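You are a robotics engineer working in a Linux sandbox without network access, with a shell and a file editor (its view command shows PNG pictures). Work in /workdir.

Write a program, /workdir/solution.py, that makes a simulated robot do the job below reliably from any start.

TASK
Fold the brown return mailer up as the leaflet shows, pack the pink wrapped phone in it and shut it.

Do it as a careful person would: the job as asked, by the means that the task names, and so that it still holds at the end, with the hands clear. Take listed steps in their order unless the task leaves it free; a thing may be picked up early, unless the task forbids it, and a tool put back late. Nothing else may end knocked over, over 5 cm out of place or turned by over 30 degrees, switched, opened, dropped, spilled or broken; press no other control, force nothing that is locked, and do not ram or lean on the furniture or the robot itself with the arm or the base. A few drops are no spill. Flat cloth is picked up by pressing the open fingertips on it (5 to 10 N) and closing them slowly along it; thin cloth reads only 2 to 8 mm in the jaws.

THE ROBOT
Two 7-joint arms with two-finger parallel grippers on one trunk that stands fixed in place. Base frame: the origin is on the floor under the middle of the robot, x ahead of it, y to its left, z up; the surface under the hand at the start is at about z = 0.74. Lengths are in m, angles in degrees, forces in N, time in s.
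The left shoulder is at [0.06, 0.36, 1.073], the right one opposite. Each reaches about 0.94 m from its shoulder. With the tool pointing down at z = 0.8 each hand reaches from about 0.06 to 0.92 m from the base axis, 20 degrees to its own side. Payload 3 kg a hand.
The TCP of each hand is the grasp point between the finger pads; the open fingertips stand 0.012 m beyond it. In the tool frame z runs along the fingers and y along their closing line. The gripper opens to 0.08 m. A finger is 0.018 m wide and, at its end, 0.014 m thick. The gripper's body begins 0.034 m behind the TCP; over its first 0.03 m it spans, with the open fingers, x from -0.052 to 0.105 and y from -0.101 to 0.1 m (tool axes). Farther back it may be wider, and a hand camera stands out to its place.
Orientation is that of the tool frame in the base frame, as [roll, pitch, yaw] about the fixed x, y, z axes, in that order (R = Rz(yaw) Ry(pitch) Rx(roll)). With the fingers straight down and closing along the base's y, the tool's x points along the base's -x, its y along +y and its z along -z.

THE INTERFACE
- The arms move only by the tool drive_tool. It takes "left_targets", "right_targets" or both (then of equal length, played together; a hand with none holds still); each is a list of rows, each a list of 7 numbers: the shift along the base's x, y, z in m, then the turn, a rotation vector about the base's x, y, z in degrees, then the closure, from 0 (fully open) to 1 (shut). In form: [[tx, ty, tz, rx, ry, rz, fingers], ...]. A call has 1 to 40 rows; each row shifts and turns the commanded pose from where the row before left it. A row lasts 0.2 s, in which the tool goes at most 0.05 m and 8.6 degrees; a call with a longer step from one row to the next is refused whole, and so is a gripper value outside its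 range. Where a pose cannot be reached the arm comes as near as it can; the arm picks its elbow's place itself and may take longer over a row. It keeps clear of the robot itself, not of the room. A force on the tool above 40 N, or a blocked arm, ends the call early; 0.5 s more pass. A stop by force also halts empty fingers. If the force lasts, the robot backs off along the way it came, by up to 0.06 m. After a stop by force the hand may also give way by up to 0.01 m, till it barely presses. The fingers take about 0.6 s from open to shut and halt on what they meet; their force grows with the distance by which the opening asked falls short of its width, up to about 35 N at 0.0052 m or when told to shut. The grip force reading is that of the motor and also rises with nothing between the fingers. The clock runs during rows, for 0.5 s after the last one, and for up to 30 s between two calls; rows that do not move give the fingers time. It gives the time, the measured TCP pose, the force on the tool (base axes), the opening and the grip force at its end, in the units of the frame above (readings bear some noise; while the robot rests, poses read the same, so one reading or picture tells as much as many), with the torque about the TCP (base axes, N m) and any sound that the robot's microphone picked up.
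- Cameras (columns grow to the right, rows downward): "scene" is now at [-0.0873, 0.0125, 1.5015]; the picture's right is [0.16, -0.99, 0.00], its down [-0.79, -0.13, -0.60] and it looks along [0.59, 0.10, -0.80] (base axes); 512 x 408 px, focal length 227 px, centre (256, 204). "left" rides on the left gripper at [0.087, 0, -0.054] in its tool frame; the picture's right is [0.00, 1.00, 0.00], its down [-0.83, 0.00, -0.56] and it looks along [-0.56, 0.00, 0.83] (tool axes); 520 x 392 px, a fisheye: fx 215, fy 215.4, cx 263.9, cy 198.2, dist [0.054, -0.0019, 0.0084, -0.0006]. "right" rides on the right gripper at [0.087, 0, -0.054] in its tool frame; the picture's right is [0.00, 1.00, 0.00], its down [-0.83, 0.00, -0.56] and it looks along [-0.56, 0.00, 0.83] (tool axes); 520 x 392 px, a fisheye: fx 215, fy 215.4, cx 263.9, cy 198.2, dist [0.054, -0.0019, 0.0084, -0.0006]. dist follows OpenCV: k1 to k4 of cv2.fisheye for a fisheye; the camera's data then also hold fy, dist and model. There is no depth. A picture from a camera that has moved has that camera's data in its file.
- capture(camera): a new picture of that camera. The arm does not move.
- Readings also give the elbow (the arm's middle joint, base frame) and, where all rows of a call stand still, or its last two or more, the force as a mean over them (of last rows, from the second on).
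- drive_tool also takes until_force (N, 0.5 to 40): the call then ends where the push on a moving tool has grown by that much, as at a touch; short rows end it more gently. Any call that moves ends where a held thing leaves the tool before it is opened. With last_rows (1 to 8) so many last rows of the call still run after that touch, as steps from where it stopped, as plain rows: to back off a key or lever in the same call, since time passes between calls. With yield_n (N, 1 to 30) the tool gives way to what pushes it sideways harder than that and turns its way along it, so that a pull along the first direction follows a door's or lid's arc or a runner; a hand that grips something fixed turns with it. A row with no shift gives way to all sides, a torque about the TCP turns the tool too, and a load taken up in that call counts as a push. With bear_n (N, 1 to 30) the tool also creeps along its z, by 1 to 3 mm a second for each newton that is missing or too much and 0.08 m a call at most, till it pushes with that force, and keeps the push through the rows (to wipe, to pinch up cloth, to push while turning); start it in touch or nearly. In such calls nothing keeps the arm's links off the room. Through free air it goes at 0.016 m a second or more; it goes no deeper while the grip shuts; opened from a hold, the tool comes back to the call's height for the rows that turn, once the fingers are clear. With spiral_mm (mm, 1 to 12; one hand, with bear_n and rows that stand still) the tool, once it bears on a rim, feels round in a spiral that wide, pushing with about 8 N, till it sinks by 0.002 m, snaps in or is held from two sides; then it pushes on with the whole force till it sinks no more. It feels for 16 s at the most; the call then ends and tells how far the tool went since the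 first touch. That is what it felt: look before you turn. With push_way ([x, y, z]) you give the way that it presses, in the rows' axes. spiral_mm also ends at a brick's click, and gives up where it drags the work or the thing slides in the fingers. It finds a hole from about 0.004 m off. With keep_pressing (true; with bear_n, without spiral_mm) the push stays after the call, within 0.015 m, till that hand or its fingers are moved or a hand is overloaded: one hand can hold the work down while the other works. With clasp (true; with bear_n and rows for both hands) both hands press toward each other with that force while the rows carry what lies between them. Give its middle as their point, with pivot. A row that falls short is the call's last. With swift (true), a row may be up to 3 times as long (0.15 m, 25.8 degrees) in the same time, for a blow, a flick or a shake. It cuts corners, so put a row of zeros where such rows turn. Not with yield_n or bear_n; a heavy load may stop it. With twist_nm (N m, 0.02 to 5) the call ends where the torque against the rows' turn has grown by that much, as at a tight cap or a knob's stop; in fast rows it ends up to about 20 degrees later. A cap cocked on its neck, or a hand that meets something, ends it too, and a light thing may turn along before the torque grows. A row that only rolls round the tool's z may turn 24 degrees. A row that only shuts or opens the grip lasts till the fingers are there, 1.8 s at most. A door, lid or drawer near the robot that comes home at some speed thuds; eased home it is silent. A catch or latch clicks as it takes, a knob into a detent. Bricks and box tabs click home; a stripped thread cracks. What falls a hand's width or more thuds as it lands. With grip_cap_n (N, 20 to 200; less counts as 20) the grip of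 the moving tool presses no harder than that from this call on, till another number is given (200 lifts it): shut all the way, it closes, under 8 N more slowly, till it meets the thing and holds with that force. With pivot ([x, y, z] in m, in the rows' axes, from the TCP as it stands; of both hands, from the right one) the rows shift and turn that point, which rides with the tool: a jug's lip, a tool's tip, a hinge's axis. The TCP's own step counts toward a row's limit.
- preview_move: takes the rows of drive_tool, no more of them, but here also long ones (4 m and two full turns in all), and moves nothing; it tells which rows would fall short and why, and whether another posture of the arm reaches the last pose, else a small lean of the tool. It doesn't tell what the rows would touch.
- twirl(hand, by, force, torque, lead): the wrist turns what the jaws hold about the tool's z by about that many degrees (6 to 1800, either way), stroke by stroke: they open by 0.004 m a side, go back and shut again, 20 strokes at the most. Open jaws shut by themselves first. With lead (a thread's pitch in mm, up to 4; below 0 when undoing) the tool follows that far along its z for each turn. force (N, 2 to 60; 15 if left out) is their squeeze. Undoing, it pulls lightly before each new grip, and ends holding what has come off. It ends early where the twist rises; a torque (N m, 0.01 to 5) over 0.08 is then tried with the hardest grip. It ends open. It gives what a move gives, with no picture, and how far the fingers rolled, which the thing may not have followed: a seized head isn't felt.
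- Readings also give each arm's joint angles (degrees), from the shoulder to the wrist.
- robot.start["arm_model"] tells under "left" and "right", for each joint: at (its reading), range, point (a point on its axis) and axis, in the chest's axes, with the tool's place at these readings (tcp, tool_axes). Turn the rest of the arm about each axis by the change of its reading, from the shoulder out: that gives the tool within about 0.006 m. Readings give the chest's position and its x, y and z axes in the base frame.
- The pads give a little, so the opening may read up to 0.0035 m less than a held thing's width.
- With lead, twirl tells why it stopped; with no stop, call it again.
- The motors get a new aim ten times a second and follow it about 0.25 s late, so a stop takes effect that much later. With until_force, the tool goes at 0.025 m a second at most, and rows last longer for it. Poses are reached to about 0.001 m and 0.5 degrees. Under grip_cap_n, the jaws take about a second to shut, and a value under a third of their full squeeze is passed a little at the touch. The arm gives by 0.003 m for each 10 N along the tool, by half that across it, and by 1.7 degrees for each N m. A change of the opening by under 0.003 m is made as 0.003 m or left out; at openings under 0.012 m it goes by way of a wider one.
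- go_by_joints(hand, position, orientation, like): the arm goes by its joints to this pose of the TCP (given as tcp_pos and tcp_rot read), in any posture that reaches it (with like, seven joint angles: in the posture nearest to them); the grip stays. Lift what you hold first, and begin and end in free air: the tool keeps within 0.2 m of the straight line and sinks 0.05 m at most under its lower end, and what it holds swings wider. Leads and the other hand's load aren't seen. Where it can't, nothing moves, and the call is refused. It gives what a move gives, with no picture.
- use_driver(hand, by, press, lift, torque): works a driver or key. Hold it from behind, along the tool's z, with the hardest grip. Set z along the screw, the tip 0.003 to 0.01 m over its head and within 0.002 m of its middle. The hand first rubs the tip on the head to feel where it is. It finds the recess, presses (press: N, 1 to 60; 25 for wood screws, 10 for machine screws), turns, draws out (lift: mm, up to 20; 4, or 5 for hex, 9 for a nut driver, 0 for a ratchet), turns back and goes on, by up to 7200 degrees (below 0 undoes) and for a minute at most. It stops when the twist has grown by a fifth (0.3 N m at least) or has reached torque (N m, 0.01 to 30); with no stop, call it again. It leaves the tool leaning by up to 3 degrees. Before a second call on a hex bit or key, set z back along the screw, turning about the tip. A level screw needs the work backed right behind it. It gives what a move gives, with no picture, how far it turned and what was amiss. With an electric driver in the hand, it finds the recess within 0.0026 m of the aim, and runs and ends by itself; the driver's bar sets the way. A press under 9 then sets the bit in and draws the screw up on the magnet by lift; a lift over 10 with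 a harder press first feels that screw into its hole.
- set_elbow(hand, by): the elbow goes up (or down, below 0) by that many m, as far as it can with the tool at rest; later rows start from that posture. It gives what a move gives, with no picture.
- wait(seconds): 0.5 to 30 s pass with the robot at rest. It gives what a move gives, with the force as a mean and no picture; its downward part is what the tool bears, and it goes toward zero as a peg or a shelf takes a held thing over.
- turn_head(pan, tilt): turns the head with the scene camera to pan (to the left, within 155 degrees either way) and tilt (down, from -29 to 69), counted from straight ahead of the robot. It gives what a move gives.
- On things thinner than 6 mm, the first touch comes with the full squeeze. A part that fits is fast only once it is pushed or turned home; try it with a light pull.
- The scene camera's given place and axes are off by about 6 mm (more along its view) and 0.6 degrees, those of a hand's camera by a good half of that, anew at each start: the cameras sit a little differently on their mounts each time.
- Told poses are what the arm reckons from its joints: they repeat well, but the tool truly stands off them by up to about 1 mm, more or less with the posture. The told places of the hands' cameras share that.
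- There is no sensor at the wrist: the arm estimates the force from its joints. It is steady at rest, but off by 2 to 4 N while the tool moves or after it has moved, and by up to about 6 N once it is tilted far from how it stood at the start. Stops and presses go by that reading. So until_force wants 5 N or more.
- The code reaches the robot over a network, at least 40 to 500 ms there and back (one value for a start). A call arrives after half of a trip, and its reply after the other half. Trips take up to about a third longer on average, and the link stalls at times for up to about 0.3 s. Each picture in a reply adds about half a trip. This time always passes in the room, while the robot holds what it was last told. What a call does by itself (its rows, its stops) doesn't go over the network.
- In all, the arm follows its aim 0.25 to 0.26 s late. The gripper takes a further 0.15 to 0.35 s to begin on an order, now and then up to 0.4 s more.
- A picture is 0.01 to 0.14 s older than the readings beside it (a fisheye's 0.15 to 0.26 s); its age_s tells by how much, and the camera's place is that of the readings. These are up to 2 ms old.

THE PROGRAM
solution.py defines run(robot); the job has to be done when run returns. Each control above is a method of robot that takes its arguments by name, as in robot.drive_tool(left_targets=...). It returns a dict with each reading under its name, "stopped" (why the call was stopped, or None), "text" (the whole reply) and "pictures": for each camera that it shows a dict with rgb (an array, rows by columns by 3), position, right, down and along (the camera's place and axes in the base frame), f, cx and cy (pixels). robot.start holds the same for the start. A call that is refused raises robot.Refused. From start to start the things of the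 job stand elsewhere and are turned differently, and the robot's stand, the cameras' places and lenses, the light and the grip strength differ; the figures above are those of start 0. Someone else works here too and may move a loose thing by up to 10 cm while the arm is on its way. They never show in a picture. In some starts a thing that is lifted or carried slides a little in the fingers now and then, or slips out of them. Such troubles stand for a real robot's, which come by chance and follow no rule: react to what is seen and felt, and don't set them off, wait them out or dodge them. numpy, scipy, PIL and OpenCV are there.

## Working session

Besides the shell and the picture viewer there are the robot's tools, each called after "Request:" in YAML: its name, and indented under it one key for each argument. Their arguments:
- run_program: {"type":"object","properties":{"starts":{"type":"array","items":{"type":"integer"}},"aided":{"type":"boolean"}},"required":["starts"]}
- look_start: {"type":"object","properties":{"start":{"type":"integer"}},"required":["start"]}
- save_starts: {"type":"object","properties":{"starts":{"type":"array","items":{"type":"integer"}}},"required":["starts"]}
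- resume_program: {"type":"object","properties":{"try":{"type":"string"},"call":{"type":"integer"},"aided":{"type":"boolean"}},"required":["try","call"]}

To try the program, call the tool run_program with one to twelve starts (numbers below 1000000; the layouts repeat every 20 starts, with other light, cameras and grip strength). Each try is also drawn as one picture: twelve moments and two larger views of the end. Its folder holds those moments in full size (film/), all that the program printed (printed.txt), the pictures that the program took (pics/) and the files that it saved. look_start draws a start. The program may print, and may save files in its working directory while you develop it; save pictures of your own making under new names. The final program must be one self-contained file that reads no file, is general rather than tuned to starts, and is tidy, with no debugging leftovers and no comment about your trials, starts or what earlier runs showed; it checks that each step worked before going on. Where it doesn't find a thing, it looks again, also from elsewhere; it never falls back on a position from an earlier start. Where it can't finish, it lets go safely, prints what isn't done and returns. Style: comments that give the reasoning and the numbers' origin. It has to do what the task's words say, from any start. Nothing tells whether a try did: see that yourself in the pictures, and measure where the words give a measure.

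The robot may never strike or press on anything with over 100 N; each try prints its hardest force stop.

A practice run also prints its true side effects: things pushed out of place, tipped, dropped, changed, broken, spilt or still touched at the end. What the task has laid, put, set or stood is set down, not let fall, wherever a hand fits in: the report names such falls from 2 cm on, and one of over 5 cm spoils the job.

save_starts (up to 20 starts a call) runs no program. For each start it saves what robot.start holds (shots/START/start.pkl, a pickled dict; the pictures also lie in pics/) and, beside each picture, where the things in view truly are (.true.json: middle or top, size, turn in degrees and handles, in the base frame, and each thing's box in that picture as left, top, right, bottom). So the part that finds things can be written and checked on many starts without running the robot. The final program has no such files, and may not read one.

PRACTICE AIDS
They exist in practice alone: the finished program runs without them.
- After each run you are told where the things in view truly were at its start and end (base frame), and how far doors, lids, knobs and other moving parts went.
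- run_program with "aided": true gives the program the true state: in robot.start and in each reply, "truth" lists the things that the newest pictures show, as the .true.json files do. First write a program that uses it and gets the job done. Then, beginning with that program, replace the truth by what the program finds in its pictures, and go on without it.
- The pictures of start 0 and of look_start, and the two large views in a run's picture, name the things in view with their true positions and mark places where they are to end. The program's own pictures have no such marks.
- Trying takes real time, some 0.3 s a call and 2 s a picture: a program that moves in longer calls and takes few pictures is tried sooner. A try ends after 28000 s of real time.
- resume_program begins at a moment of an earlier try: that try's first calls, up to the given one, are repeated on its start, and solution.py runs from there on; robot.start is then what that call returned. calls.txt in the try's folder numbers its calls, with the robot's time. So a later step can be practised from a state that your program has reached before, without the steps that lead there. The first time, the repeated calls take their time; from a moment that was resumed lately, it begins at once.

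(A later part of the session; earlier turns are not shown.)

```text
truly, parts that move: brown return mailer tuck flap turns from 90 (shut) to 0 (open) degrees: -0 at the start, -0.1 to 119.9 on the way, 88.3 at the end; brown return mailer lid turns from 90 (shut) to 0 (open) degrees: -0 at the start, -58.7 to 91.1 on the way, 91.1 at the end; brown return mailer right lid wing turns from 90 (shut) to 0 (open) degrees: 0 at the start, 0 to 172 on the way, 103.3 at the end; brown return mailer left lid wing turns from 90 (shut) to 0 (open) degrees: 0 at the start, -0.5 to 172 on the way, 103.3 at the end; brown return mailer back wall turns from 90 (shut) to 0 (open) degrees: -0 at the start, -0 to 147.8 on the way, 91.5 at the end; brown return mailer right back ear turns from 90 (shut) to 0 (open) degrees: 0 at the start, -27.8 to 158.2 on the way, 89.4 at the end; brown return mailer left back ear turns from 90 (shut) to 0 (open) degrees: 0 at the start, -27.8 to 163.1 on the way, 89.4 at the end; brown return mailer right outer wall turns from 90 (shut) to 0 (open) degrees: -0 at the start, -0 to 90.6 on the way, 89.4 at the end
Trying again to slide the blank to a free spot: the phone is not in the jaws
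The mailer is folded, with the phone in it, and shut.

start 500118: the program ran to its end; ended at 1185 s after 652 calls; force stops 0; side effects: none; picture: runs/113_start500118/film.png
truly, at the start (base frame, m): brown return mailer middle [0.59, 0.121, 0.741], turned 167.0 degrees; pink wrapped phone middle [0.801, -0.131, 0.751], turned -29.0 degrees; brown return mailer inside top [0.589, 0.117, 0.743], turned 167.0 degrees; brown return mailer tuck flap middle [0.542, -0.089, 0.741], turned to -0.0 degrees (shut 90.0, open 0.0); brown return mailer left lid wing middle [0.653, -0.045, 0.741], turned to 0.0 degrees (shut 90.0, open 0.0); brown return mailer lid middle [0.558, -0.022, 0.741], turned to -0.0 degrees (shut 90.0, open 0.0); brown return mailer right front ear middle [0.497, 0.217, 0.741], turned to -0.0 degrees (shut 90.0, open 0.0); brown return mailer right lid wing middle [0.462, -0.002, 0.741], turned to 0.0 degrees (shut 90.0, open 0.0); brown return mailer right wall top middle [0.452, 0.152, 0.741], turned to 0.0 degrees (shut 90.0, open 0.0); brown return mailer right inner wall middle [0.427, 0.158, 0.741], turned to 0.0 degrees (shut 90.0, open 0.0); brown return mailer right outer wall middle [0.477, 0.147, 0.741], turned to -0.0 degrees (shut 90.0, open 0.0); brown return mailer front wall middle [0.607, 0.193, 0.741], turned to 0.0 degrees (shut 90.0, open 0.0); brown return mailer back wall middle [0.574, 0.049, 0.741], turned to -0.0 degrees (shut 90.0, open 0.0); brown return mailer left back ear middle [0.683, 0.025, 0.741], turned to 0.0 degrees (shut 90.0, open 0.0); brown return mailer right back ear middle [0.465, 0.075, 0.741], turned to 0.0 degrees (shut 90.0, open 0.0); white keypad middle [0.914, -0.243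, 0.756], turned -45.0 degrees
truly, at the end (base frame, m): brown return mailer right wall top middle [0.458, 0.041, 0.787], turned to 82.4 degrees (shut 90.0, open 0.0); brown return mailer left wall top middle [0.461, 0.221, 0.786], turned to 91.2 degrees (shut 90.0, open 0.0); brown return mailer right outer wall middle [0.457, 0.037, 0.764], turned to 89.4 degrees (shut 90.0, open 0.0); brown return mailer right lid wing middle [0.457, 0.052, 0.769], turned to 103.3 degrees (shut 90.0, open 0.0); brown return mailer left outer wall middle [0.461, 0.224, 0.764], turned to 89.4 degrees (shut 90.0, open 0.0); brown return mailer right inner wall middle [0.458, 0.044, 0.766], turned to 96.6 degrees (shut 90.0, open 0.0); brown return mailer left lid wing middle [0.46, 0.209, 0.769], turned to 103.3 degrees (shut 90.0, open 0.0); brown return mailer left inner wall middle [0.461, 0.217, 0.765], turned to 87.9 degrees (shut 90.0, open 0.0); brown return mailer lid middle [0.46, 0.131, 0.785], turned to 90.4 degrees (shut 90.0, open 0.0); brown return mailer back wall middle [0.51, 0.13, 0.764], turned to 91.6 degrees (shut 90.0, open 0.0); brown return mailer front wall middle [0.408, 0.132, 0.764], turned to 88.9 degrees (shut 90.0, open 0.0); magnifying glass middle [0.672, 0.615, 0.749], turned -128.0 degrees; leaflet middle [0.872, 0.361, 0.873], turned -43.0 degrees
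truly, parts that move: brown return mailer tuck flap turns from 90 (shut) to 0 (open) degrees: -0 at the start, -0.2 to 117.4 on the way, 89.1 at the end; brown return mailer left lid wing turns from 90 (shut) to 0 (open) degrees: 0 at the start, -0.2 to 172 on the way, 103.3 at the end; brown return mailer lid turns from 90 (shut) to 0 (open) degrees: -0 at the start, -60.9 to 90.4 on the way, 90.4 at the end; brown return mailer right front ear turns from 90 (shut) to 0 (open) degrees: -0 at the start, -24 to 168.2 on the way, 89.4 at the end; brown return mailer right lid wing turns from 90 (shut) to 0 (open) degrees: 0 at the start, -0.3 to 172 on the way, 103.3 at the end; brown return mailer right wall top turns from 90 (shut) to 0 (open) degrees: 0 at the start, 0 to 98.9 on the way, 82.4 at the end; brown return mailer right inner wall turns from 90 (shut) to 0 (open) degrees: 0 at the start, 0 to 110.2 on the way, 96.6 at the end; brown return mailer right outer wall turns from 90 (shut) to 0 (open) degrees: -0 at the start, -0.2 to 90.6 on the way, 89.4 at the end
Trying again to slide the blank to a free spot: a finger has come down on the phone
The mailer is folded, with the phone in it, and shut.

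start 777005: the program ran to its end; ended at 886 s after 504 calls; force stops 0; side effects: none; picture: runs/113_start777005/film.png
truly, at the start (base frame, m): brown return mailer middle [0.392, 0.106, 0.741], turned -113.0 degrees; pink wrapped phone middle [0.368, -0.133, 0.751], turned 164.0 degrees; brown return mailer inside top [0.395, 0.105, 0.743], turned -113.0 degrees; brown return mailer left inner wall middle [0.456, 0.26, 0.741], turned to 0.0 degrees (shut 90.0, open 0.0); brown return mailer left wall top middle [0.447, 0.237, 0.741], turned to 0.0 degrees (shut 90.0, open 0.0); brown return mailer left outer wall middle [0.437, 0.213, 0.741], turned to -0.0 degrees (shut 90.0, open 0.0); brown return mailer left front ear middle [0.368, 0.237, 0.741], turned to -0.0 degrees (shut 90.0, open 0.0); brown return mailer right lid wing middle [0.491, -0.041, 0.741], turned to 0.0 degrees (shut 90.0, open 0.0); brown return mailer left back ear middle [0.502, 0.181, 0.741], turned to 0.0 degrees (shut 90.0, open 0.0); brown return mailer right back ear middle [0.416, -0.025, 0.741], turned to 0.0 degrees (shut 90.0, open 0.0); brown return mailer tuck flap middle [0.59, 0.023, 0.741], turned to -0.0 degrees (shut 90.0, open 0.0); brown return mailer lid middle [0.527, 0.05, 0.741], turned to -0.0 degrees (shut 90.0, open 0.0); brown return mailer left lid wing middle [0.566, 0.139, 0.741], turned to 0.0 degrees (shut 90.0, open 0.0); brown return mailer front wall middle [0.324, 0.135, 0.741], turned to 0.0 degrees (shut 90.0, open 0.0); brown return mailer right inner wall middle [0.327, -0.048, 0.741], turned to 0.0 degrees (shut 90.0, open 0.0); brown return mailer right wall top middle [0.337, -0.025, 0.741], turned to 0.0 degrees (shut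 90.0, open 0.0)
truly, at the end (base frame, m): brown return mailer right wall top middle [0.432, -0.002, 0.787], turned to 89.1 degrees (shut 90.0, open 0.0); brown return mailer left wall top middle [0.427, 0.178, 0.786], turned to 93.9 degrees (shut 90.0, open 0.0); brown return mailer right outer wall middle [0.432, -0.005, 0.764], turned to 89.4 degrees (shut 90.0, open 0.0); brown return mailer right lid wing middle [0.431, 0.01, 0.769], turned to 103.3 degrees (shut 90.0, open 0.0); brown return mailer left outer wall middle [0.426, 0.182, 0.764], turned to 89.4 degrees (shut 90.0, open 0.0); brown return mailer right inner wall middle [0.432, 0.002, 0.765], turned to 90.0 degrees (shut 90.0, open 0.0); brown return mailer left inner wall middle [0.427, 0.174, 0.764], turned to 85.2 degrees (shut 90.0, open 0.0); brown return mailer lid middle [0.43, 0.088, 0.784], turned to 91.2 degrees (shut 90.0, open 0.0); brown return mailer back wall middle [0.48, 0.09, 0.764], turned to 91.5 degrees (shut 90.0, open 0.0); brown return mailer front wall middle [0.378, 0.086, 0.764], turned to 89.1 degrees (shut 90.0, open 0.0); white keypad middle [0.374, -0.368, 0.756], turned -90.0 degrees; red front shell middle [0.514, -0.368, 0.751], turned -90.0 degrees; leaflet middle [0.772, 0.071, 0.873], turned -77.0 degrees; magnifying glass middle [0.81, 0.41, 0.749], turned -173.0 degrees; small display middle [0.374, -0.453, 0.755], turned -90.0 degrees; green keypad board middle [0.514, -0.453, 0.754], turned -90.0 degrees
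truly, parts that move: brown return mailer left inner wall turns from 90 (shut) to 0 (open) degrees: 0 at the start, 0 to 98.7 on the way, 85.2 at the end; brown return mailer left wall top turns from 90 (shut) to 0 (open) degrees: 0 at the start, -0.2 to 99.4 on the way, 93.9 at the end; brown return mailer left outer wall turns from 90 (shut) to 0 (open) degrees: -0 at the start, -1.1 to 90.6 on the way, 89.4 at the end; brown return mailer left front ear turns from 90 (shut) to 0 (open) degrees: -0 at the start, -27.9 to 170.1 on the way, 89.4 at the end; brown return mailer right lid wing turns from 90 (shut) to 0 (open) degrees: 0 at the start, 0 to 172 on the way, 103.3 at the end; brown return mailer left back ear turns from 90 (shut) to 0 (open) degrees: 0 at the start, -28.9 to 160.8 on the way, 89.4 at the end; brown return mailer right back ear turns from 90 (shut) to 0 (open) degrees: 0 at the start, -28.9 to 166.3 on the way, 89.4 at the end; brown return mailer tuck flap turns from 90 (shut) to 0 (open) degrees: -0 at the start, -0.3 to 118.8 on the way, 88.3 at the end
The mailer is folded, with the phone in it, and shut.
```

```bash
cd /workdir && cat rs.sh && cat dev/job.py && cat tmp/lg.py && cat tmp/tr.py && sed -n 1,60p src/20_card.py
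```

```text
#!/bin/bash
# usage: rs.sh run call "flags" [extra dev files] : builds a solution that resumes from runs/run/snap_call.pkl
cd /workdir
python3 - "$1" "$2" "$3" <<'P'
import sys,glob,zlib,base64
f=glob.glob('runs/%s*/snap_%s.pkl'%(sys.argv[1],sys.argv[2]))[0]
open('dev/c1.py','w').write('RESUME=(%s,"%s")\n%s\n'%(sys.argv[2],base64.b64encode(zlib.compress(open(f,'rb').read())).decode(),sys.argv[3]))
print(f)
P
shift 3
./mk.sh dev/job.py dev/c1.py "$@"
# ---- development runner ----
import pickle, base64, zlib, traceback
TN={'base':'base','front':'fwall','back':'bwall','lid':'lid','tuck':'tuck'}
for s_,n_ in((1,'R'),(-1,'L')):
    for a_,b_ in(('outer','out'),('top','top'),('inner','inn'),('front ear','fear'),('back ear','bear'),('wing','wing')): TN[named(a_,s_)]=n_+b_
def truestate(T,box):
    m=T['brown return mailer']; s=dict(box,x=1000*m['centre'][0],y=1000*m['centre'][1],yaw=m['yaw'])
    for k,n in TN.items():
        if n in T and 'now' in T[n]: s[k]=T[n]['now']
    s['base']=max(0,np.degrees(np.arcsin(np.clip((1000*m['centre'][2]-741.4)/51.5,-1,1))))
    if s['base']<1.5: s['base']=0
    s['back']-=s['base']; d=spin(Z,s['yaw'])@Y*51.5*(1-cos(s['base'])); s['x']-=d[0]; s['y']-=d[1]
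    return s
CHEAT=False; STOP=None; RESUME=None; TRACE=False; RELOOK=False
class Dev(Job):
    def look(self):
        loose=set(self.loose)
        try: super().look()
        except Snag as e:
            print('  look failed',e)
            if not CHEAT: raise
        T=self.robot.T; b=self.box
        if 'brown return mailer' in T:
            t=truestate(T,b)
            KEY={3:['front'],4:['back'],8:['top +1'],9:['top -1'],13:['tuck'],14:['lid']}.get(self.stage,[])
            print(' %d:n%d'%(self.stage,self.robot.n-1+self.n0),fi([b[k] for k in PLACE]),'err '+fi([b['x']-t['x'],b['y']-t['y'],wrap(b['yaw']-t['yaw'])],1) if apart(b,t)>2.5 else '','s%.2f'%self.support if self.support<.8 else '',
                  ' '.join('%s=%d/%d'%(TN[k],round(b[k]),round(t[k])) for k in CREASES if k in KEY or abs(b[k]-t[k])>(20 if self.stage>7 else 12)),end=';')
            if CHEAT and (apart(b,t)>4 or max(abs(b[k]-t[k]) for k in CREASES)>8): self.believe(t); self.loose.clear(); print('   cheat')
        else: print('  look n%d t%.0f'%(self.robot.n-1,self.arms.reply['t']),fi([b[k] for k in PLACE]),'s%.2f'%self.support,' '.join('%s=%d'%(TN[k],round(b[k])) for k in CREASES if k in loose))
        if TRACE: print('   ',jt(self.arms))
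        self.snap()
    support=0
    def locate(self,views):
        self.dump('locate',views); r=super().locate(views); self.support=r.support() if r else 0; return r
    def dump(self,tag,views):
        with open('looks.pkl','ab') as f: pickle.dump(dict(tag=tag,n=self.robot.n-1,box=self.box,loose=set(self.loose),mounts={k:v.copy() for k,v in self.mounts.items()}),f)
    def approach(self,targets,**kw):
        b=self.box
        try: super().approach(targets,**kw)
        finally: self.dump('approach',self.views)
        if 'brown return mailer' in self.robot.T:
            t=truestate(self.robot.T,b); e=lambda b:fi([b['x']-t['x'],b['y']-t['y'],wrap(b['yaw']-t['yaw'])],1)
            if apart(self.box,t)>3: print('  glance',e(b),'->',e(self.box),end=';')
    def snap(self):
        d={k:v for k,v in self.__dict__.items() if k not in('robot','arms','views','table','spots','phone')}
        d=dict(job=d,table=self.table.__dict__,phone=tuple(self.phone),spots=[(n.yaw,len(n.hands),o) for n,o in self.spots],arms=dict(table=self.arms.table,aim={h:tuple(p) for h,p in self.arms.aim.items()}))
        d['table']={k:v for k,v in d['table'].items() if k in('things','top','shape')}
        pickle.dump(d,open('snap_%d.pkl'%(self.robot.n-1+self.n0),'wb'))
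    n0=0
    def restore(self,d):
        self.__dict__.update(d['job']); self.box.setdefault('base',0.0); self.phone=Phone(*d['phone']); self.believe(self.box)
        tb=self.table=Table.__new__(Table); tb.__dict__.update(d['table']); tb.cells=block_points(tb.CORNER,tb.FAR_CORNER,tb.CELL).reshape(*tb.shape,3); tb.inside=tb.signed_distance(tb.top); tb.disregard([vec(0,-750)[None]],1)
        N={(n.yaw,len(n.hands)):n for n in()}; S=d['spots']; self.spots=[(f(y),o) for f,(y,k,o) in zip((lambda y:wall_needs(),side_needs,lambda y:lid_needs())[3-len(S):],S)]
        self.arms.table=d['arms']['table']; self.arms.aim={h:Pose(*p) for h,p in d['arms']['aim'].items()}
    def until(self,what,done,step,**kw):
        self.stage=getattr(self,'stage',0)+1
        if self.stage<self.skip: return
        if STOP and self.stage>STOP: raise SystemExit
        super().until(what,done,step,**kw)
        if self.stage==1: print('  spots',[fi(o[:2]) for n,o in self.spots],'tab',fi(self.arms.table.values(),1)); self.snap()
    skip=0
def run(robot):
    robot=Spy(robot); job=Dev(robot)
    if RESUME:
        d=pickle.loads(zlib.decompress(base64.b64decode(RESUME[1]))); job.restore(d); job.skip=job.stage; job.stage=0; job.n0=RESUME[0]
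        k=3-len(job.spots); job.spots=[job.spots[0]]*k+job.spots
    try:
        if RESUME and RELOOK: job.look()
        job.run(); print('DONE')
    except SystemExit: pass
    except (Snag,robot.Refused) as e: print('NOT DONE',job.undone,e); job.let_go()
    except Exception: print(traceback.format_exc()[-900:])
    pass
import sys,json,glob,numpy as np
from scipy.spatial.transform import Rotation
run=(glob.glob('/workdir/runs/'+sys.argv[1])+glob.glob('/workdir/runs/'+sys.argv[1]+'*'))[0]; a,b=int(sys.argv[2]),int(sys.argv[3])
SHORT={'left ':'L','right ':'R','front ':'f','back ':'b','outer wall':'out','inner wall':'inn','wall top':'top','lid wing':'wing','tuck flap':'tuck'}
def short(n):
    n=n.replace('brown return mailer ','')
    for k,v in SHORT.items(): n=n.replace(k,v)
    return n
f=lambda v,d=0:','.join('%.*f'%(d,x) for x in v)
shown={}; M=None; prev={}
for l in open(run+'/log.jsonl'):
    e=json.loads(l); ch=[]
    for t in e.get('truth',[]):
        k=short(t['name'])
        if k=='brown return mailer': M=t
        if 'now' in t and abs(t['now']-shown.get(k,0))>1.5 and e['n']>=a: ch.append('%s=%d'%(k,round(t['now']))); shown[k]=t['now']
    if not a<=e['n']<=b or 'left_tcp_pos' not in e or e['call']=='capture': continue
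    o=np.array([0,0,740.]); R=np.eye(3)
    if M and '-b' not in sys.argv: o[:2]=np.multiply(M['centre'][:2],1000); R=Rotation.from_euler('z',M['yaw'],degrees=True).as_matrix()
    s=''
    for h in('left','right'):
        x='%s:%s F%s w%.0f'%(h[0],f(R.T@(np.multiply(e[h+'_tcp_pos'],1000)-o)),f(R.T@e[h+'_ft_force']),1000*e[h+'_gripper_width'])
        if '-q' in sys.argv: x+=' q'+f(e[h+'_joint angles'])
        if x!=prev.get(h): s+=x+' '
        prev[h]=x
    print(e['n'],e['call'][:4],'%.0f'%e['t'],s,*ch,'|',M and f([*np.multiply(M['centre'][:2],1000),M['yaw']]),*[x[:200] for x in e['extra'] if x!='stopped: no' and 'joints allow' not in x])
import json,glob,sys,numpy as np
from scipy.spatial.transform import Rotation
# tr.py run name [a b]: track of a thing (box frame for the phone)
run=glob.glob('/workdir/runs/'+sys.argv[1])[0]; a,b=(int(x) for x in (sys.argv[3:5] or (0,9999))); last=None; M=None
for l in open(run+'/log.jsonl'):
    e=json.loads(l)
    for t in e.get('truth',[]):
        if t['name']=='brown return mailer': M=t
    for t in e.get('truth',[]):
        if t['name'].endswith(sys.argv[2]) and a<=e['n']<=b:
            c=1000*np.array(t['centre'])-(0,0,740); y=t['yaw']
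            if 'phone' in sys.argv[2]: c=Rotation.from_euler('z',-M['yaw'],degrees=True).apply(c-np.r_[1000*np.array(M['centre'][:2]),0]); y=(y-M['yaw']+90)%180-90
            v=np.r_[c,y,t.get('tilt',0)]
            if last is None or np.abs(v-last).max()>1.5: print(e['n'],np.round(v).astype(int).tolist(),end='; '); last=v
print()
# ---------------------------------------------------------------------------------------------
# The mailer and the hands as shapes
# ---------------------------------------------------------------------------------------------

# Sizes of the blank, measured in rectified pictures of it. The creases lie at mid thickness.
HALF_CARD = 1.5
HALF_LENGTH = 93.3  # middle of the base to a side wall's crease
HALF_WIDTH = 51.5  # middle of the base to the front or back wall's crease
FRONT_HEIGHT = 44.0
BACK_HEIGHT = 45.0
EAR_CREASE, EAR_LENGTH = 90.0, 46.0
OUTER_HEIGHT, TOP_WIDTH, INNER_HEIGHT = 45.1, 6.8, 41.3  # the three strips of a side wall
SIDE_FLAP = OUTER_HEIGHT + TOP_WIDTH + INNER_HEIGHT
LID_DEPTH = 99.8
WING_CREASE = 82.0
TUCK_DEPTH, TUCK_HALF_WIDTH = 39.0, 76.0
LID_FLAP = BACK_HEIGHT + LID_DEPTH + TUCK_DEPTH
TUCK_CREASE = HALF_WIDTH + BACK_HEIGHT + LID_DEPTH  # in the flat blank
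SIDES = (1, -1)


class Panel(NamedTuple):
    """Its plane has u along its crease and v away from it; way turns the parent's axes to these."""

    parent: str
    crease: tuple
    way: float
    outline: list


def named(part, side):
    return f"{part} {side:+d}"


def mirrored(half):
    return half + [(-u, v) for u, v in reversed(half)]


def make_panels():
    def strip(half, depth):
        return mirrored([(half, 0), (half, depth)])

    # The blank can rock about its back crease, so base and back wall are each hinged to the table.
    panels = {
        "base": Panel(None, (0, HALF_WIDTH), 180, strip(HALF_LENGTH, 2 * HALF_WIDTH)),
        "front": Panel("base", (0, 2 * HALF_WIDTH), 0, mirrored(
            [(EAR_CREASE, 0), (EAR_CREASE, FRONT_HEIGHT), (11, FRONT_HEIGHT), (7, 37), (2, 34)])),
        "back": Panel(None, (0, HALF_WIDTH), 0, strip(EAR_CREASE, BACK_HEIGHT)),
        "lid": Panel("back", (0, BACK_HEIGHT), 0, strip(WING_CREASE, LID_DEPTH)),
        "tuck": Panel("lid", (0, LID_DEPTH), 0, mirrored(
            [(TUCK_HALF_WIDTH, 0), (TUCK_HALF_WIDTH, 17), (73, 28), (65, 36), (54, TUCK_DEPTH)])),
    }
    ear = [(1.6, 0), (42.6, 0), (42.6, 22), (28, EAR_LENGTH), (1.6, EAR_LENGTH)]
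    wing = [(1, 0), (93, 0), (81, 34), (42, 34), (20, 23), (8, 13)]
    inner = mirrored([(48, 0), (46, INNER_HEIGHT), (10, INNER_HEIGHT), (9, 46)])
    for s in SIDES:
        outer, top = named("outer", s), named("top", s)
        panels.update({
            outer: Panel("base", (-s * HALF_LENGTH, HALF_WIDTH), 90 * s, strip(51, OUTER_HEIGHT)),
            top: Panel(outer, (0, OUTER_HEIGHT), 0, strip(50, TOP_WIDTH)),
```

```bash
cd /workdir && grep -n "def at_wing" -B2 -A75 src/40_poses.py | sed -n 1,110p; ls runs | grep -E "^(107|108)_"
```

```text
174-
175-
176:def at_wing(side, point, width, back=False):
177-    """The hand comes in nearly level from the side, astride the upright lid's edge."""
178-    return one_finger(LID_CREASE + point + Z * 70.5, leaning(side * X, 70, -Z), width, -Y, back, -HALF_FINGER)
179-
180-
181-def folding_wing(side, angle, radius, width=50):
182-    """The front finger pushes the wing round with its back, and past 90 degrees with its pad."""
183-    return at_wing(side, outer_face(side * WING_CREASE * X, side * X, -Y, angle, radius), width, angle <= 90)
184-
185-
186-def folding_tuck(side, angle, radius):
187-    """As for a wing, from above, by the hand that is not at that side's wing."""
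188-    point = outer_face(LID_CREASE + vec(25 * side, 0, LID_DEPTH), Z, -Y, angle, radius)
189-    return one_finger(point, upright(-side * X), 50, -Y, angle <= 90)
190-
191-
192-def drawing_lid(lid, tuck, gap=-1.5):
193-    """Fingertips on the bent tuck flap, 8 mm past its crease, draw the lid forward and down."""
194-    R = leaning(-Y, np.clip(lid - 35, 0, 28), -Y)
195-    up, back = spin(X, lid) @ Z, spin(X, lid) @ Y
196-    normal = spin(X, lid + tuck) @ Y
197-    point = outer_face(LID_CREASE + LID_DEPTH * up, up, -back, tuck, 8)
198-    return touching(point + normal * (gap + HALF_FINGER * abs(R[:, 0] @ normal)), R, 60)
199-
200-
201-def before_tuck(point):
202-    return beside(point, -Y, 28, 60)
203-
204-
205-def on_tuck(opening, angle, radius=29):
206-    """The fingers on the tuck flap, bent by angle, of a lid that stands that far open."""
207-    along, down = spin(X, 90 - opening) @ Z, -spin(X, 90 - opening) @ Y
208-    return before_tuck(outer_face(LID_CREASE + LID_DEPTH * along, along, down, angle, radius))
209-
210-
211-def hooking(hand, opening, lean=36, width=59):
212-    """One finger behind the back wall, the other on the lid, so that the pushes balance."""
213-    reach = width * cos(lean) - 1.2
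214-    point = LID_CREASE + vec(0, -reach, reach * np.tan(np.radians(opening)) + HALF_CARD / cos(opening))
215-    return one_finger(point, leaning(Y, lean, -OUTWARD[hand] * X), width, -Y)
216-
217-
218-def on_phone(phone, camera, width=OPEN, height=10):
219-    """Jaws across the phone; 10 mm off its middle, away from the hand that will steady the box."""
220-    return touching(phone.middle + 10 * camera + Z * height, upright(camera), width)
221-
222-
223-def hand_at(side):
224-    """With the box facing the robot, its +x end lies to the robot's right."""
225-    return RIGHT if side > 0 else LEFT
226-
227-
107_start42
107_start49
107_start50
107_start54
107_start55
107_start59
108_start41
108_start43
108_start44
108_start45
108_start46
108_start48
108_start53
```

```bash
cd /workdir && ls runs/108_start41/ | grep snap | sort -t_ -k2 -n | tr '\n' ' '; python3 - <<'E'
import json,glob
for run in sorted(glob.glob('/workdir/runs/10[78]_*')):
    rows=[json.loads(l) for l in open(run+'/log.jsonl')]
    out=[]
    for w in ('right lid wing','left lid wing'):
        seq=[(e['n'],e['t'],t['now']) for e in rows if 't' in e for t in e.get('truth',[]) if t['name'].endswith(w) and 'now' in t]
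        hi=[s for s in seq if s[2]>165]
        if not hi: out.append('-'); continue
        after=[s for s in seq if s[0]>hi[-1][0]]
        out.append('n%d-%d %.1fs -> %s end %.1f'%(hi[0][0],hi[-1][0],hi[-1][1]-hi[0][1],['%.0f'%a[2] for a in after[:4]],seq[-1][2]))
    print(run[-11:],out)
E
```

```text
snap_36.pkl snap_55.pkl snap_78.pkl snap_105.pkl snap_129.pkl snap_159.pkl snap_183.pkl snap_219.pkl snap_256.pkl snap_300.pkl snap_350.pkl snap_395.pkl snap_421.pkl snap_452.pkl snap_485.pkl snap_518.pkl snap_536.pkl 107_start42 ["n454-457 17.6s -> ['104', '104', '104', '104'] end 103.3", "n485-490 17.6s -> ['104', '104', '104', '104'] end 103.3"]
107_start49 ["n561-564 17.7s -> ['104', '104', '104', '104'] end 103.3", "n591-596 17.7s -> ['104', '104', '104', '104'] end 103.3"]
107_start50 ["n396-399 17.7s -> ['104', '104', '104', '104'] end 103.3", "n428-433 17.8s -> ['104', '104', '104', '104'] end 103.3"]
107_start54 ["n467-470 17.7s -> ['104', '104', '104', '104'] end 103.3", "n497-502 17.7s -> ['104', '104', '104', '104'] end 103.3"]
107_start55 ["n445-448 17.9s -> ['104', '104', '104', '104'] end 103.3", "n475-480 17.9s -> ['104', '104', '104', '104'] end 103.3"]
107_start59 ["n455-459 19.0s -> ['104', '104', '104', '104'] end 103.3", "n487-492 17.5s -> ['104', '104', '104', '104'] end 103.3"]
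108_start41 ["n440-443 17.7s -> ['104', '104', '104', '104'] end 144.4", "n470-475 17.6s -> ['104', '104', '104', '104'] end 103.3"]
108_start43 ["n424-427 17.6s -> ['104', '104', '104', '104'] end 103.3", "n456-461 17.6s -> ['104', '104', '104', '104'] end 103.3"]
108_start44 ["n400-403 17.7s -> ['104', '104', '104', '104'] end 103.3", "n430-435 17.7s -> ['104', '104', '104', '104'] end 103.3"]
108_start45 ["n461-464 17.6s -> ['104', '104', '104', '104'] end 103.3", "n490-496 19.0s -> ['104', '104', '104', '104'] end 103.3"]
108_start46 ["n414-417 17.8s -> ['104', '104', '104', '104'] end 103.3", "n445-450 17.9s -> ['104', '104', '104', '104'] end 103.3"]
108_start48 ["n447-450 17.6s -> ['104', '104', '104', '104'] end 103.3", "n477-482 17.5s -> ['104', '104', '104', '104'] end 103.3"]
108_start53 ["n450-453 17.8s -> ['104', '104', '104', '104'] end 103.3", "n480-485 17.8s -> ['104', '104', '104', '104'] end 103.3"]
```

```bash
cd /workdir && cat src/10_arms.py | sed -n 1,238p
```

```text
# ---------------------------------------------------------------------------------------------
# The arms
# ---------------------------------------------------------------------------------------------

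TIP = 12.4  # the fingertips stand this far beyond the TCP
HALF_FINGER = 9.0  # half of a finger's width, along the tool's x
FINGER = 14.0  # a finger's thickness, along the closing line
PAD_GIVE = 0.3  # by how much fingertips and card yield to a light touch
OPEN = 80.0
FAST = 45.0  # mm a row; the robot allows 50
TURN = 8.0  # degrees a row; the robot allows 8.6
SHOULDERS = {hand: vec(60, 360 * OUTWARD[hand], 333) for hand in HANDS}  # z over the table
# How far the elbows swing outward about the line from shoulder to wrist. Each wrist bulges 125 mm
# toward the other arm, and this turns the bulge away.
ELBOWS = {LEFT: 42, RIGHT: 35}


class Pose(NamedTuple):
    """Where a hand is to be, how wide its jaws are (None: as before) and how fast it goes there."""

    p: np.ndarray
    R: np.ndarray
    w: float = None
    speed: float = FAST

    def moved(self, shift):
        return self._replace(p=self.p + shift)

    def at_least(self, height):
        return self.moved(Z * max(height - self.p[2], 0))

    def backed(self, distance):
        """Drawn back along the fingers."""
        return self.moved(-distance * self.R[:, 2])

    def turned(self, turn, about=(0, 0, 0)):
        return self._replace(p=about + turn @ (self.p - about), R=turn @ self.R)

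    def halfway_to(self, other):
        turn = Rotation.from_matrix(other.R @ self.R.T).as_rotvec()
        return other._replace(p=(self.p + other.p) / 2, R=Rotation.from_rotvec(turn / 2).as_matrix() @ self.R)

    def away_from(self, other):
        """A degree counts as 2 mm."""
        return max(np.linalg.norm(self.p - other.p), 2 * np.degrees(Rotation.from_matrix(self.R @ other.R.T).magnitude()))

    def jaws(self, width):
        return self._replace(w=width)

    def slow(self, speed):
        return self._replace(speed=speed)


class Leg(NamedTuple):
    step: np.ndarray
    count: int
    end: Pose


def leaning(toward, degrees, camera):
    """A hand whose wrist leans that far toward a level direction, its camera on the given side."""
    z = -Z * cos(degrees) - np.asarray(toward) * sin(degrees)
    x = camera - z * (camera @ z)
    x = x / np.linalg.norm(x)
    return np.column_stack([x, np.cross(z, x), z])


def upright(camera):
    return leaning(X, 0, camera)


def touching(point, R, width, corner=0.0):
    """The pose whose fingertips are at point; corner picks their edge along the tool's x."""
    return Pose(point - R @ (corner, 0, TIP), R, width)


def descent(pose, height=22):
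    """Down to a pose on the table or the card: the last 7 mm slowly, as the arm lags its aim."""
    return [pose.moved(Z * height).slow(25), pose.moved(Z * 7).slow(8), pose.slow(2)]


class Arms:
    """Moves the hands through poses that are given in the current frame."""

    def __init__(self, robot):
        self.robot = robot
        self.reply = robot.start
        self.clicks = 0
        self.table = {hand: 740.0 for hand in HANDS}  # as each arm reckons it; set by touch
        self.set_frame(0, 0, 0)
        self.aim = {}
        for hand in HANDS:
            self.aim[hand] = self.reading(hand)

    def set_frame(self, x, y, yaw):
        self.origin, self.axes = vec(x, y), spin(Z, yaw)

    def to_base(self, hand, pose):
        return pose.turned(self.axes).moved(self.origin + Z * self.table[hand])

    def to_frame(self, hand, pose):
        return pose.moved(-self.origin - Z * self.table[hand]).turned(self.axes.T)

    def reading(self, hand):
        R = Rotation.from_euler("xyz", self.reply[hand + "_tcp_rot"], degrees=True).as_matrix()
        return Pose(np.multiply(self.reply[hand + "_tcp_pos"], 1000), R, self.width(hand))

    def aimed(self, hand):
        return self.to_frame(hand, self.aim[hand]).slow(FAST)

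    def actual(self, hand):
        return self.to_frame(hand, self.reading(hand))

    def width(self, hand):
        return 1000 * self.reply[hand + "_gripper_width"]

    def force(self, hand):
        return self.axes.T @ self.reply[hand + "_ft_force"]

    def resync(self, hand):
        """Rows are relative to the robot's own aim, which a stop sets back to where the hand is."""
        self.aim[hand] = self.reading(hand).jaws(self.aim[hand].w)

    def legs(self, hand, way):
        """For each pose of a way: the step to it as a row would give it, and the rows that it takes."""
        legs, last = [], self.aim[hand]
        for pose in way:
            pose = self.to_base(hand, pose.jaws(last.w) if pose.w is None else pose)
            shift = pose.p - last.p
            turn = Rotation.from_matrix(pose.R @ last.R.T).as_rotvec(degrees=True)
            count = max(np.linalg.norm(shift) / pose.speed, np.linalg.norm(turn) / TURN)
            legs.append(Leg(np.r_[shift / 1000, turn], max(1, int(np.ceil(count - 1e-6))), pose))
            last = pose
        return legs

    def move(self, ways, still=0):
        """Play a list of poses for each hand named, pose for pose in step; then stand still."""
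        legs = {hand: self.legs(hand, way) for hand, way in ways.items()}
        counts = [max(leg.count for leg in pair if leg) for pair in zip_longest(*legs.values())]
        rows = {}
        for hand, own in legs.items():
            rows[hand] = [[*(leg.step / count).tolist(), float(np.clip(1 - leg.end.w / OPEN, 0, 1))]
                          for leg, count in zip(own, counts) for _ in range(count)]
            rows[hand] += [[0.0] * 6 + rows[hand][-1][6:]] * (sum(counts) + still - len(rows[hand]))
        ends = {hand: own[-1].end for hand, own in legs.items()}
        for first in range(0, sum(counts) + still, 40):
            self.take(self.robot.drive_tool(
                **{hand + "_targets": own[first:first + 40] for hand, own in rows.items()}))
            if self.reply["stopped"] or "out of reach" in self.reply["text"]:
                return self.cut_short(ways, ends, still)
        self.aim.update(ends)

    def cut_short(self, ways, ends, still):
        for hand in ways:
            self.aim[hand] = self.reading(hand).jaws(ends[hand].w)
        why = self.reply["stopped"]
        if not why:
            raise OutOfReach(ways)
        # Card that gives way between closing jaws is reported as lost, though nothing was held.
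        if "left the tool" not in why or max(np.linalg.norm(ends[hand].p - self.aim[hand].p) for hand in ways) > 15:
            raise Snag(why)
        self.move({hand: [way[-1].slow(5)] for hand, way in ways.items()}, still)

    def reach(self, targets, within):
        """A move through free air, which an arm that falls short may go on with."""
        for _ in range(3):
            with suppress(OutOfReach):
                self.move({hand: [pose] for hand, pose in targets.items()}, still=2)
            targets = {hand: pose for hand, pose in targets.items() if self.actual(hand).away_from(pose) > within}
            if not targets:
                return
            for hand in targets:
                self.resync(hand)
        raise OutOfReach(targets)

    def take(self, reply):
        self.reply = reply
        self.clicks += "click" in reply["text"]

    def go(self, hand, way, still=0):
        self.move({hand: way}, still)

    def grip(self, hand, width):
        """Two more rows pass, since the jaws begin up to 0.4 s late."""
        self.go(hand, [self.aimed(hand).jaws(width)], still=2)

    def wait(self, seconds):
        self.take(self.robot.wait(seconds=seconds))

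    def model(self, hand, angles):
        """By the robot's model of an arm: the tool's pose as mm, and the elbow's swing."""
        model = self.robot.start["arm_model"][hand]
        joints, tool = np.array(model["point"]), Pose(np.array(model["tcp"]), np.transpose(model["tool_axes"]))
        for index in reversed(range(len(joints))):
            turn, about = spin(model["axis"][index], angles[index] - model["at"][index]), joints[index].copy()
            tool, joints[index:] = tool.turned(turn, about), about + (joints[index:] - about) @ turn.T
        elbow, wrist = joints[3] - joints[0], joints[4] - joints[0]
        aside = np.cross(Z, wrist)
        above = np.cross(wrist, aside) / np.linalg.norm(wrist)
        swing = OUTWARD[hand] * np.degrees(np.arctan2(elbow @ aside, elbow @ above))
        return np.r_[1000 * tool.p, 200 * tool.R.ravel()], swing

    def rolled_over(self, hand):
        """With its first joint turned to the back, an arm cannot swing its elbow inward."""
        first, second = self.reply[hand + "_joint angles"][:2]
        return abs(first) > 90 and second < 0

    def swing_elbow(self, hand, swing, slack):
        """With the hand in free air; in steps of 18 degrees, which keep it within 20 mm of its place."""
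        angles = np.array(self.reply[hand + "_joint angles"])
        limits = np.transpose(self.robot.start["arm_model"][hand]["range"]) + [[3], [-3]]
        tool, now = self.model(hand, angles)
        # From an upper arm that leans back, the shoulder would roll over. Only the left arm may.
        if abs(now - swing) < slack or (hand == RIGHT and angles[1] < 0 and angles[0] > -90):
            return
        for goal in steps(now, swing, 18):
            def error(trial):
                there, swung = self.model(hand, trial)
                return np.r_[there - tool, 0.1 * (swung - goal)]  # the swing yields at a joint's end

            like = least_squares(error, np.clip(angles, *limits), bounds=limits, max_nfev=60).x
            if np.abs(like - angles).max() < 4:
                break
            if not self.go_by_joints(hand, self.reading(hand), like):
                break
            angles = like

    def go_by_joints(self, hand, pose, like):
        """To a pose in the base frame. Tells whether the robot found a way."""
        orientation = Rotation.from_matrix(pose.R).as_euler("xyz", degrees=True)
        try:
            self.take(self.robot.go_by_joints(hand=hand, position=(pose.p / 1000).tolist(),
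                                              orientation=orientation.tolist(), like=[float(a) for a in like]))
        except self.robot.Refused:
            return False
        self.resync(hand)
        return True
```

```bash
cd /workdir && cp -r src tmp/src_113 && cp solution.py tmp/solution_113.py && ls runs/108_start43/ | grep snap | sort -t_ -k2 -n | tr '\n' ' '; python3 tmp/lg.py 108_start43 420 466 | grep -v go_b | cut -c1-170; cat mk.sh
```

```text
snap_33.pkl snap_53.pkl snap_77.pkl snap_100.pkl snap_128.pkl snap_157.pkl snap_181.pkl snap_218.pkl snap_249.pkl snap_301.pkl snap_348.pkl snap_379.pkl snap_404.pkl snap_437.pkl snap_469.pkl snap_502.pkl 420 driv 731 l:55,109,140 F0,-1,0 w60 r:227,72,153 F3,-5,-3 w50  lid=-32 bwall=89 Rtop=87 Rinn=92 Rout=89 Ltop=93 fwall=89 Linn=86 | 429,120,-90
421 driv 733 l:55,109,140 F0,-1,0 w3 r:227,72,153 F3,-4,-4 w50  | 429,120,-90
422 driv 736 l:54,58,156 F-0,1,-2 w3 r:227,78,153 F3,-4,-3 w50  tuck=4 lid=-5 bwall=91 | 423,120,-90
423 driv 741 l:55,57,156 F0,1,-1 w3 r:65,52,113 F5,-5,-3 w16  Rwing=162 Lout=89 | 423,120,-90
424 driv 742 l:55,53,156 F1,-1,0 w3 r:65,51,113 F4,-3,-3 w6  Rwing=172 tuck=1 lid=-2 | 428,121,-91
425 driv 744 l:55,52,156 F-1,-0,-1 w40 r:65,50,113 F4,-4,-3 w6  | 430,122,-92
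426 driv 745 l:55,53,207 F1,-2,-0 w50 r:65,50,113 F4,-3,-3 w6  | 430,122,-92
427 wait 760 l:55,53,207 F2,-3,0 w50 r:65,50,113 F5,-3,-3 w6  | 431,123,-93
428 driv 763 l:54,53,207 F1,-2,-1 w50 r:166,51,141 F1,-3,-2 w72  Rwing=104 lid=-13 | 431,123,-93
430 driv 766 l:54,53,220 F0,-2,-3 w50 r:165,52,220 F2,-3,-3 w72  | 431,123,-93
431 driv 767 l:-52,29,220 F1,-2,-2 w80 r:163,36,220 F1,-2,-3 w80  | 431,123,-93
434 driv 772 l:-157,5,220 F1,0,-1 w80 r:161,22,220 F4,-1,-1 w80  | 431,123,-93
441 driv 780 l:-194,37,220 F-0,-0,2 w50 r:53,52,220 F3,0,-1 w60  | 431,123,-93
444 driv 784 l:-229,68,220 F-2,-0,-2 w50 r:-55,82,220 F4,-3,-3 w60  | 431,123,-93
447 driv 787 l:-229,69,152 F1,-0,1 w50 r:-54,82,214 F3,-2,-1 w60  | 431,123,-93
452 driv 791 l:-229,69,152 F1,0,-0 w50 r:-55,73,155 F3,-1,-2 w60  | 431,123,-93
453 driv 793 l:-230,70,152 F1,0,-0 w50 r:-56,73,155 F3,-1,-3 w3  | 430,122,-93
454 driv 794 l:-230,72,152 F1,0,1 w50 r:-55,55,157 F4,-0,3 w3  lid=-4 | 428,122,-93
455 driv 799 l:-67,51,113 F-2,-3,1 w17 r:-56,56,157 F6,1,0 w3  Lwing=162 | 427,121,-93
456 driv 801 l:-67,50,112 F-1,-3,1 w6 r:-56,52,157 F4,1,0 w3  Lwing=172 lid=-2 | 431,121,-92
457 driv 803 l:-67,50,113 F-1,-1,2 w6 r:-56,51,156 F4,-1,-1 w40  | 433,120,-91
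458 driv 804 l:-67,49,113 F-1,-1,2 w6 r:-56,51,207 F3,-1,-1 w50  | 434,120,-91
459 driv 809 l:-67,49,112 F-1,-2,-0 w6 r:-27,48,144 F5,-1,5 w50  tuck=119 | 434,120,-91
460 driv 811 l:-66,49,112 F-1,-1,-1 w6 r:-26,43,230 F3,-2,-3 w50  tuck=61 | 435,120,-90
461 wait 818 l:-67,50,113 F-1,-2,-1 w6 r:-27,44,230 F4,-3,-2 w50  | 434,119,-90
462 driv 821 l:-167,51,141 F2,-1,-1 w72 r:-27,44,230 F3,-3,-2 w50  Lwing=104 lid=-11 | 434,119,-90
463 driv 822 l:-167,51,220 F-0,-1,-1 w72 r:-27,44,230 F3,-2,-1 w50  | 434,119,-90
464 driv 824 l:-165,31,220 F-0,-3,-0 w80 r:64,27,225 F2,-2,-1 w80  | 434,119,-90
466 driv 828 l:-164,10,219 F0,-0,-2 w80 r:156,10,221 F2,-1,-0 w80  | 434,119,-90
#!/bin/bash
# usage: mk.sh [devfile...]  : builds solution.py from src/ (+ dev hooks)
cd /workdir
if [ $# -eq 0 ]; then cat src/*.py > solution.py; else cat src/*.py dev/hook.py "$@" > solution.py; fi
python3 -m py_compile solution.py && echo built $(wc -l < solution.py)
```

```bash
cd /workdir && ./rs.sh 108_start43 404 "WING_HOLD_TIME=0"
```

```text
runs/108_start43/snap_404.pkl
built 2172
```

Request:
resume_program:
  try: "108_start43"
  call: 404
  aided: true

```text
start 43: the program ran to its end; ended at 866 s after 98 calls; force stops 0; side effects: none; picture: runs/114_start43/film.png
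truly, at the start (base frame, m): brown return mailer middle [0.469, 0.141, 0.741], turned -39.0 degrees; pink wrapped phone middle [0.502, -0.094, 0.751], turned 8.0 degrees; brown return mailer inside top [0.472, 0.144, 0.743], turned -39.0 degrees; red front shell middle [0.564, -0.218, 0.751], turned -90.0 degrees; brown return mailer left lid wing middle [0.488, 0.317, 0.741], turned to 0.0 degrees (shut 90.0, open 0.0); brown return mailer tuck flap middle [0.606, 0.307, 0.741], turned to -0.0 degrees (shut 90.0, open 0.0); brown return mailer lid middle [0.562, 0.254, 0.741], turned to -0.0 degrees (shut 90.0, open 0.0); brown return mailer left back ear middle [0.429, 0.268, 0.741], turned to 0.0 degrees (shut 90.0, open 0.0); white keypad middle [0.424, -0.218, 0.756], turned -90.0 degrees; brown return mailer back wall middle [0.516, 0.198, 0.741], turned to -0.0 degrees (shut 90.0, open 0.0); green keypad board middle [0.564, -0.303, 0.754], turned -90.0 degrees; brown return mailer right front ear middle [0.51, 0.013, 0.741], turned to -0.0 degrees (shut 90.0, open 0.0); brown return mailer right inner wall middle [0.599, 0.035, 0.741], turned to 0.0 degrees (shut 90.0, open 0.0); large parts board middle [0.506, -0.304, 0.746], turned -90.0 degrees; brown return mailer right lid wing middle [0.639, 0.193, 0.741], turned to 0.0 degrees (shut 90.0, open 0.0); brown return mailer right wall top middle [0.579, 0.051, 0.741], turned to 0.0 degrees (shut 90.0, open 0.0)
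truly, at the end (base frame, m): brown return mailer left wall top middle [0.426, 0.214, 0.786], turned to 93.1 degrees (shut 90.0, open 0.0); brown return mailer right wall top middle [0.428, 0.033, 0.787], turned to 87.1 degrees (shut 90.0, open 0.0); brown return mailer left outer wall middle [0.426, 0.217, 0.764], turned to 89.4 degrees (shut 90.0, open 0.0); brown return mailer left lid wing middle [0.425, 0.202, 0.77], turned to 103.1 degrees (shut 90.0, open 0.0); brown return mailer right outer wall middle [0.429, 0.03, 0.764], turned to 89.4 degrees (shut 90.0, open 0.0); brown return mailer right lid wing middle [0.427, 0.044, 0.77], turned to 100.5 degrees (shut 90.0, open 0.0); brown return mailer left inner wall middle [0.426, 0.21, 0.764], turned to 85.9 degrees (shut 90.0, open 0.0); brown return mailer right inner wall middle [0.428, 0.037, 0.765], turned to 92.0 degrees (shut 90.0, open 0.0); brown return mailer lid middle [0.428, 0.124, 0.785], turned to 90.0 degrees (shut 90.0, open 0.0); brown return mailer back wall middle [0.478, 0.124, 0.764], turned to 91.5 degrees (shut 90.0, open 0.0); brown return mailer front wall middle [0.375, 0.123, 0.764], turned to 88.9 degrees (shut 90.0, open 0.0); white keypad middle [0.424, -0.218, 0.756], turned -90.0 degrees; red front shell middle [0.564, -0.218, 0.751], turned -90.0 degrees; small display middle [0.424, -0.303, 0.755], turned -90.0 degrees; large parts board middle [0.506, -0.304, 0.746], turned -90.0 degrees; green keypad board middle [0.564, -0.303, 0.754], turned -90.0 degrees
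truly, parts that move: brown return mailer left lid wing turns from 90 (shut) to 0 (open) degrees: 0 at the start, -0.4 to 172 on the way, 103.1 at the end; brown return mailer tuck flap turns from 90 (shut) to 0 (open) degrees: -0 at the start, -0.5 to 118.4 on the way, 89.5 at the end; brown return mailer lid turns from 90 (shut) to 0 (open) degrees: -0 at the start, -64.9 to 90 on the way, 90 at the end; brown return mailer left back ear turns from 90 (shut) to 0 (open) degrees: 0 at the start, -25.1 to 162.2 on the way, 89.4 at the end; brown return mailer back wall turns from 90 (shut) to 0 (open) degrees: -0 at the start, -0 to 146.6 on the way, 91.5 at the end; brown return mailer right front ear turns from 90 (shut) to 0 (open) degrees: -0 at the start, -27.8 to 169.5 on the way, 89.4 at the end; brown return mailer right inner wall turns from 90 (shut) to 0 (open) degrees: 0 at the start, 0 to 108.1 on the way, 92 at the end; brown return mailer right lid wing turns from 90 (shut) to 0 (open) degrees: 0 at the start, -0.1 to 172 on the way, 100.5 at the end
 12:n437 429,123,-93   ; 13:n469 433,120,-90   tuck=59/61; 14:n502 426,124,-89   lid=91/90;DONE
```

```bash
cd /workdir && cat dev/hook.py && python3 - <<'E'
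import json,glob
for run in sorted(glob.glob('/workdir/runs/10[78]_*'))[:6]:
    rows=[json.loads(l) for l in open(run+'/log.jsonl')]
    for w,h in (('right lid wing','right'),('left lid wing','left')):
        seq=[(e['n'],round(t['now']),round(1000*e[h+'_gripper_width'],1),e[h+'_grasp_force']) for e in rows if 't' in e and h+'_grasp_force' in e for t in e.get('truth',[]) if t['name'].endswith(w) and 'now' in t]
        hi=[s for s in seq if s[1]>150][:2]
        print(run[-11:],hi,end=' ')
    print()
E
grep -n "def one_finger" -A12 src/40_poses.py; grep -n "def on_lid_top" -A8 src/40_poses.py;  grep -n "def outer_face" -A8 src/40_poses.py
```

```text
# ---- development hooks (not part of the solution) ----
import json
np.set_printoptions(precision=1,suppress=True,linewidth=200)
SHORT={'left ':'L','right ':'R','front ':'f','back ':'b','outer wall':'out','inner wall':'inn','wall top':'top','lid wing':'wing','tuck flap':'tuck'}
def short(n):
    n=n.replace('brown return mailer ','')
    for k,v in SHORT.items(): n=n.replace(k,v)
    return n
def fi(v,d=0): return ','.join('%.*f'%(d,x) for x in v)
SPLIT={}; LIMIT=None
class Spy:
    def __init__(s,r):
        s.r=r; s.start=r.start; s.Refused=r.Refused; s.T={}; s.n=0; s.note(r.start,'start',{})
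    def note(s,d,name,kw):
        for t in d.get('truth',[]): s.T[short(t['name'])]=t
        e={k:v for k,v in d.items() if k not in('pictures','text','arm_model')}; e['call']=name; e['n']=s.n; s.n+=1
        if 'camera' in kw: e['camera']=kw['camera']
        if 'position' in kw: e['pos']=[kw['hand'],kw['position']]
        e['sum']={h:np.sum(kw[h+'_targets'],0)[:3].tolist() for h in HANDS if h+'_targets' in kw}
        e['extra']=[l for l in d.get('text','').split('\n') if l and not l.startswith(('t:','left_','right_','chest','head','stops so far','sound: none'))]
        with open('log.jsonl','a') as f: f.write(json.dumps(e,default=lambda o:np.asarray(o).tolist())+'\n')
    def __getattr__(s,name):
        def call(**kw):
            if LIMIT and s.n>LIMIT: raise SystemExit
            if name=='drive_tool' and s.n in SPLIT:
                k=SPLIT[s.n]; N=len(kw.get('left_targets') or kw['right_targets'])
                for i in range(0,N,k):
                    d=s.r.drive_tool(**{a:(b[i:i+k] if a.endswith('targets') else b) for a,b in kw.items()}); s.note(d,name,kw)
                    if d['stopped']: break
                return d
            d=getattr(s.r,name)(**kw); s.note(d,name,kw); return d
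        return call
def jt(a): return 'q '+fi(a.reply['left_joint angles'])+' | '+fi(a.reply['right_joint angles'])
107_start42 [(453, 164, 16.3, 1.2), (454, 172, 6.2, 39.5)] 107_start42 [(484, 164, 16.1, 0.8), (485, 172, 6.0, 39.2)] 
107_start49 [(560, 163, 16.1, 0.7), (561, 172, 5.9, 41.6)] 107_start49 [(590, 164, 15.9, 0.7), (591, 172, 5.8, 42.6)] 
107_start50 [(395, 163, 15.8, 0.6), (396, 172, 6.1, 38.8)] 107_start50 [(427, 164, 15.8, 0.3), (428, 172, 6.1, 39.2)] 
107_start54 [(466, 165, 16.0, 0.4), (467, 172, 5.9, 43.7)] 107_start54 [(496, 164, 15.6, 0.8), (497, 172, 5.9, 43.7)] 
107_start55 [(444, 162, 15.7, 0.8), (445, 172, 6.1, 34.1)] 107_start55 [(474, 161, 16.6, 0.8), (475, 172, 6.1, 34.2)] 
107_start59 [(455, 166, 16.4, 1.0), (456, 172, 6.5, 19.7)] 107_start59 [(486, 161, 16.4, 0.4), (487, 172, 6.5, 20.3)] 
21:def one_finger(point, R, width, which, back=False, corner=0.0):
22-    """The finger that lies toward which has the end of its pad, or of its back, at point."""
23-    line = R[:, 1] * np.sign(R[:, 1] @ which)
24-    return touching(point - line * (width / 2 + FINGER * back), R, width, corner)
25-
26-
27-def holding(x, y, toward, lean, width):
28-    """Open fingertips that pin the flat card. 7 mm of overtravel make about 18 N."""
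29-    return touching(vec(x, y, 2 * HALF_CARD - 7), leaning(toward, lean, toward), width, HALF_FINGER)
30-
31-
32-def pinning(pose, height=22):
33-    """The arm is stiffer at the first touch than at rest, so the overtravel is slow."""
170:def on_lid_top(side, lid, width, above=0):
171-    """Jaws over the flat tuck flap, down to the lid, at the end whose wing is to be folded."""
172-    pose = touching(LID_CREASE + vec(55 * side, 0, LID_DEPTH - 2 + above), leaning(-side * X, 4, -side * X), width)
173-    return pose.turned(spin(X, lid), LID_CREASE)
174-
175-
176-def at_wing(side, point, width, back=False):
177-    """The hand comes in nearly level from the side, astride the upright lid's edge."""
178-    return one_finger(LID_CREASE + point + Z * 70.5, leaning(side * X, 70, -Z), width, -Y, back, -HALF_FINGER)
10:def outer_face(crease, flat, fold, angle, radius):
11-    """A point on the outer face of a flap that has turned by angle from flat toward fold."""
12-    return (crease + radius * (flat * cos(angle) + fold * sin(angle))
13-            + HALF_CARD * (flat * sin(angle) - fold * cos(angle)))
14-
15-
16-def beside(point, outward, lean, width):
17-    """Both fingers side by side along a crease, their inner lower edge at point."""
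18-    return touching(point, leaning(outward, lean, outward), width, -HALF_FINGER)
```

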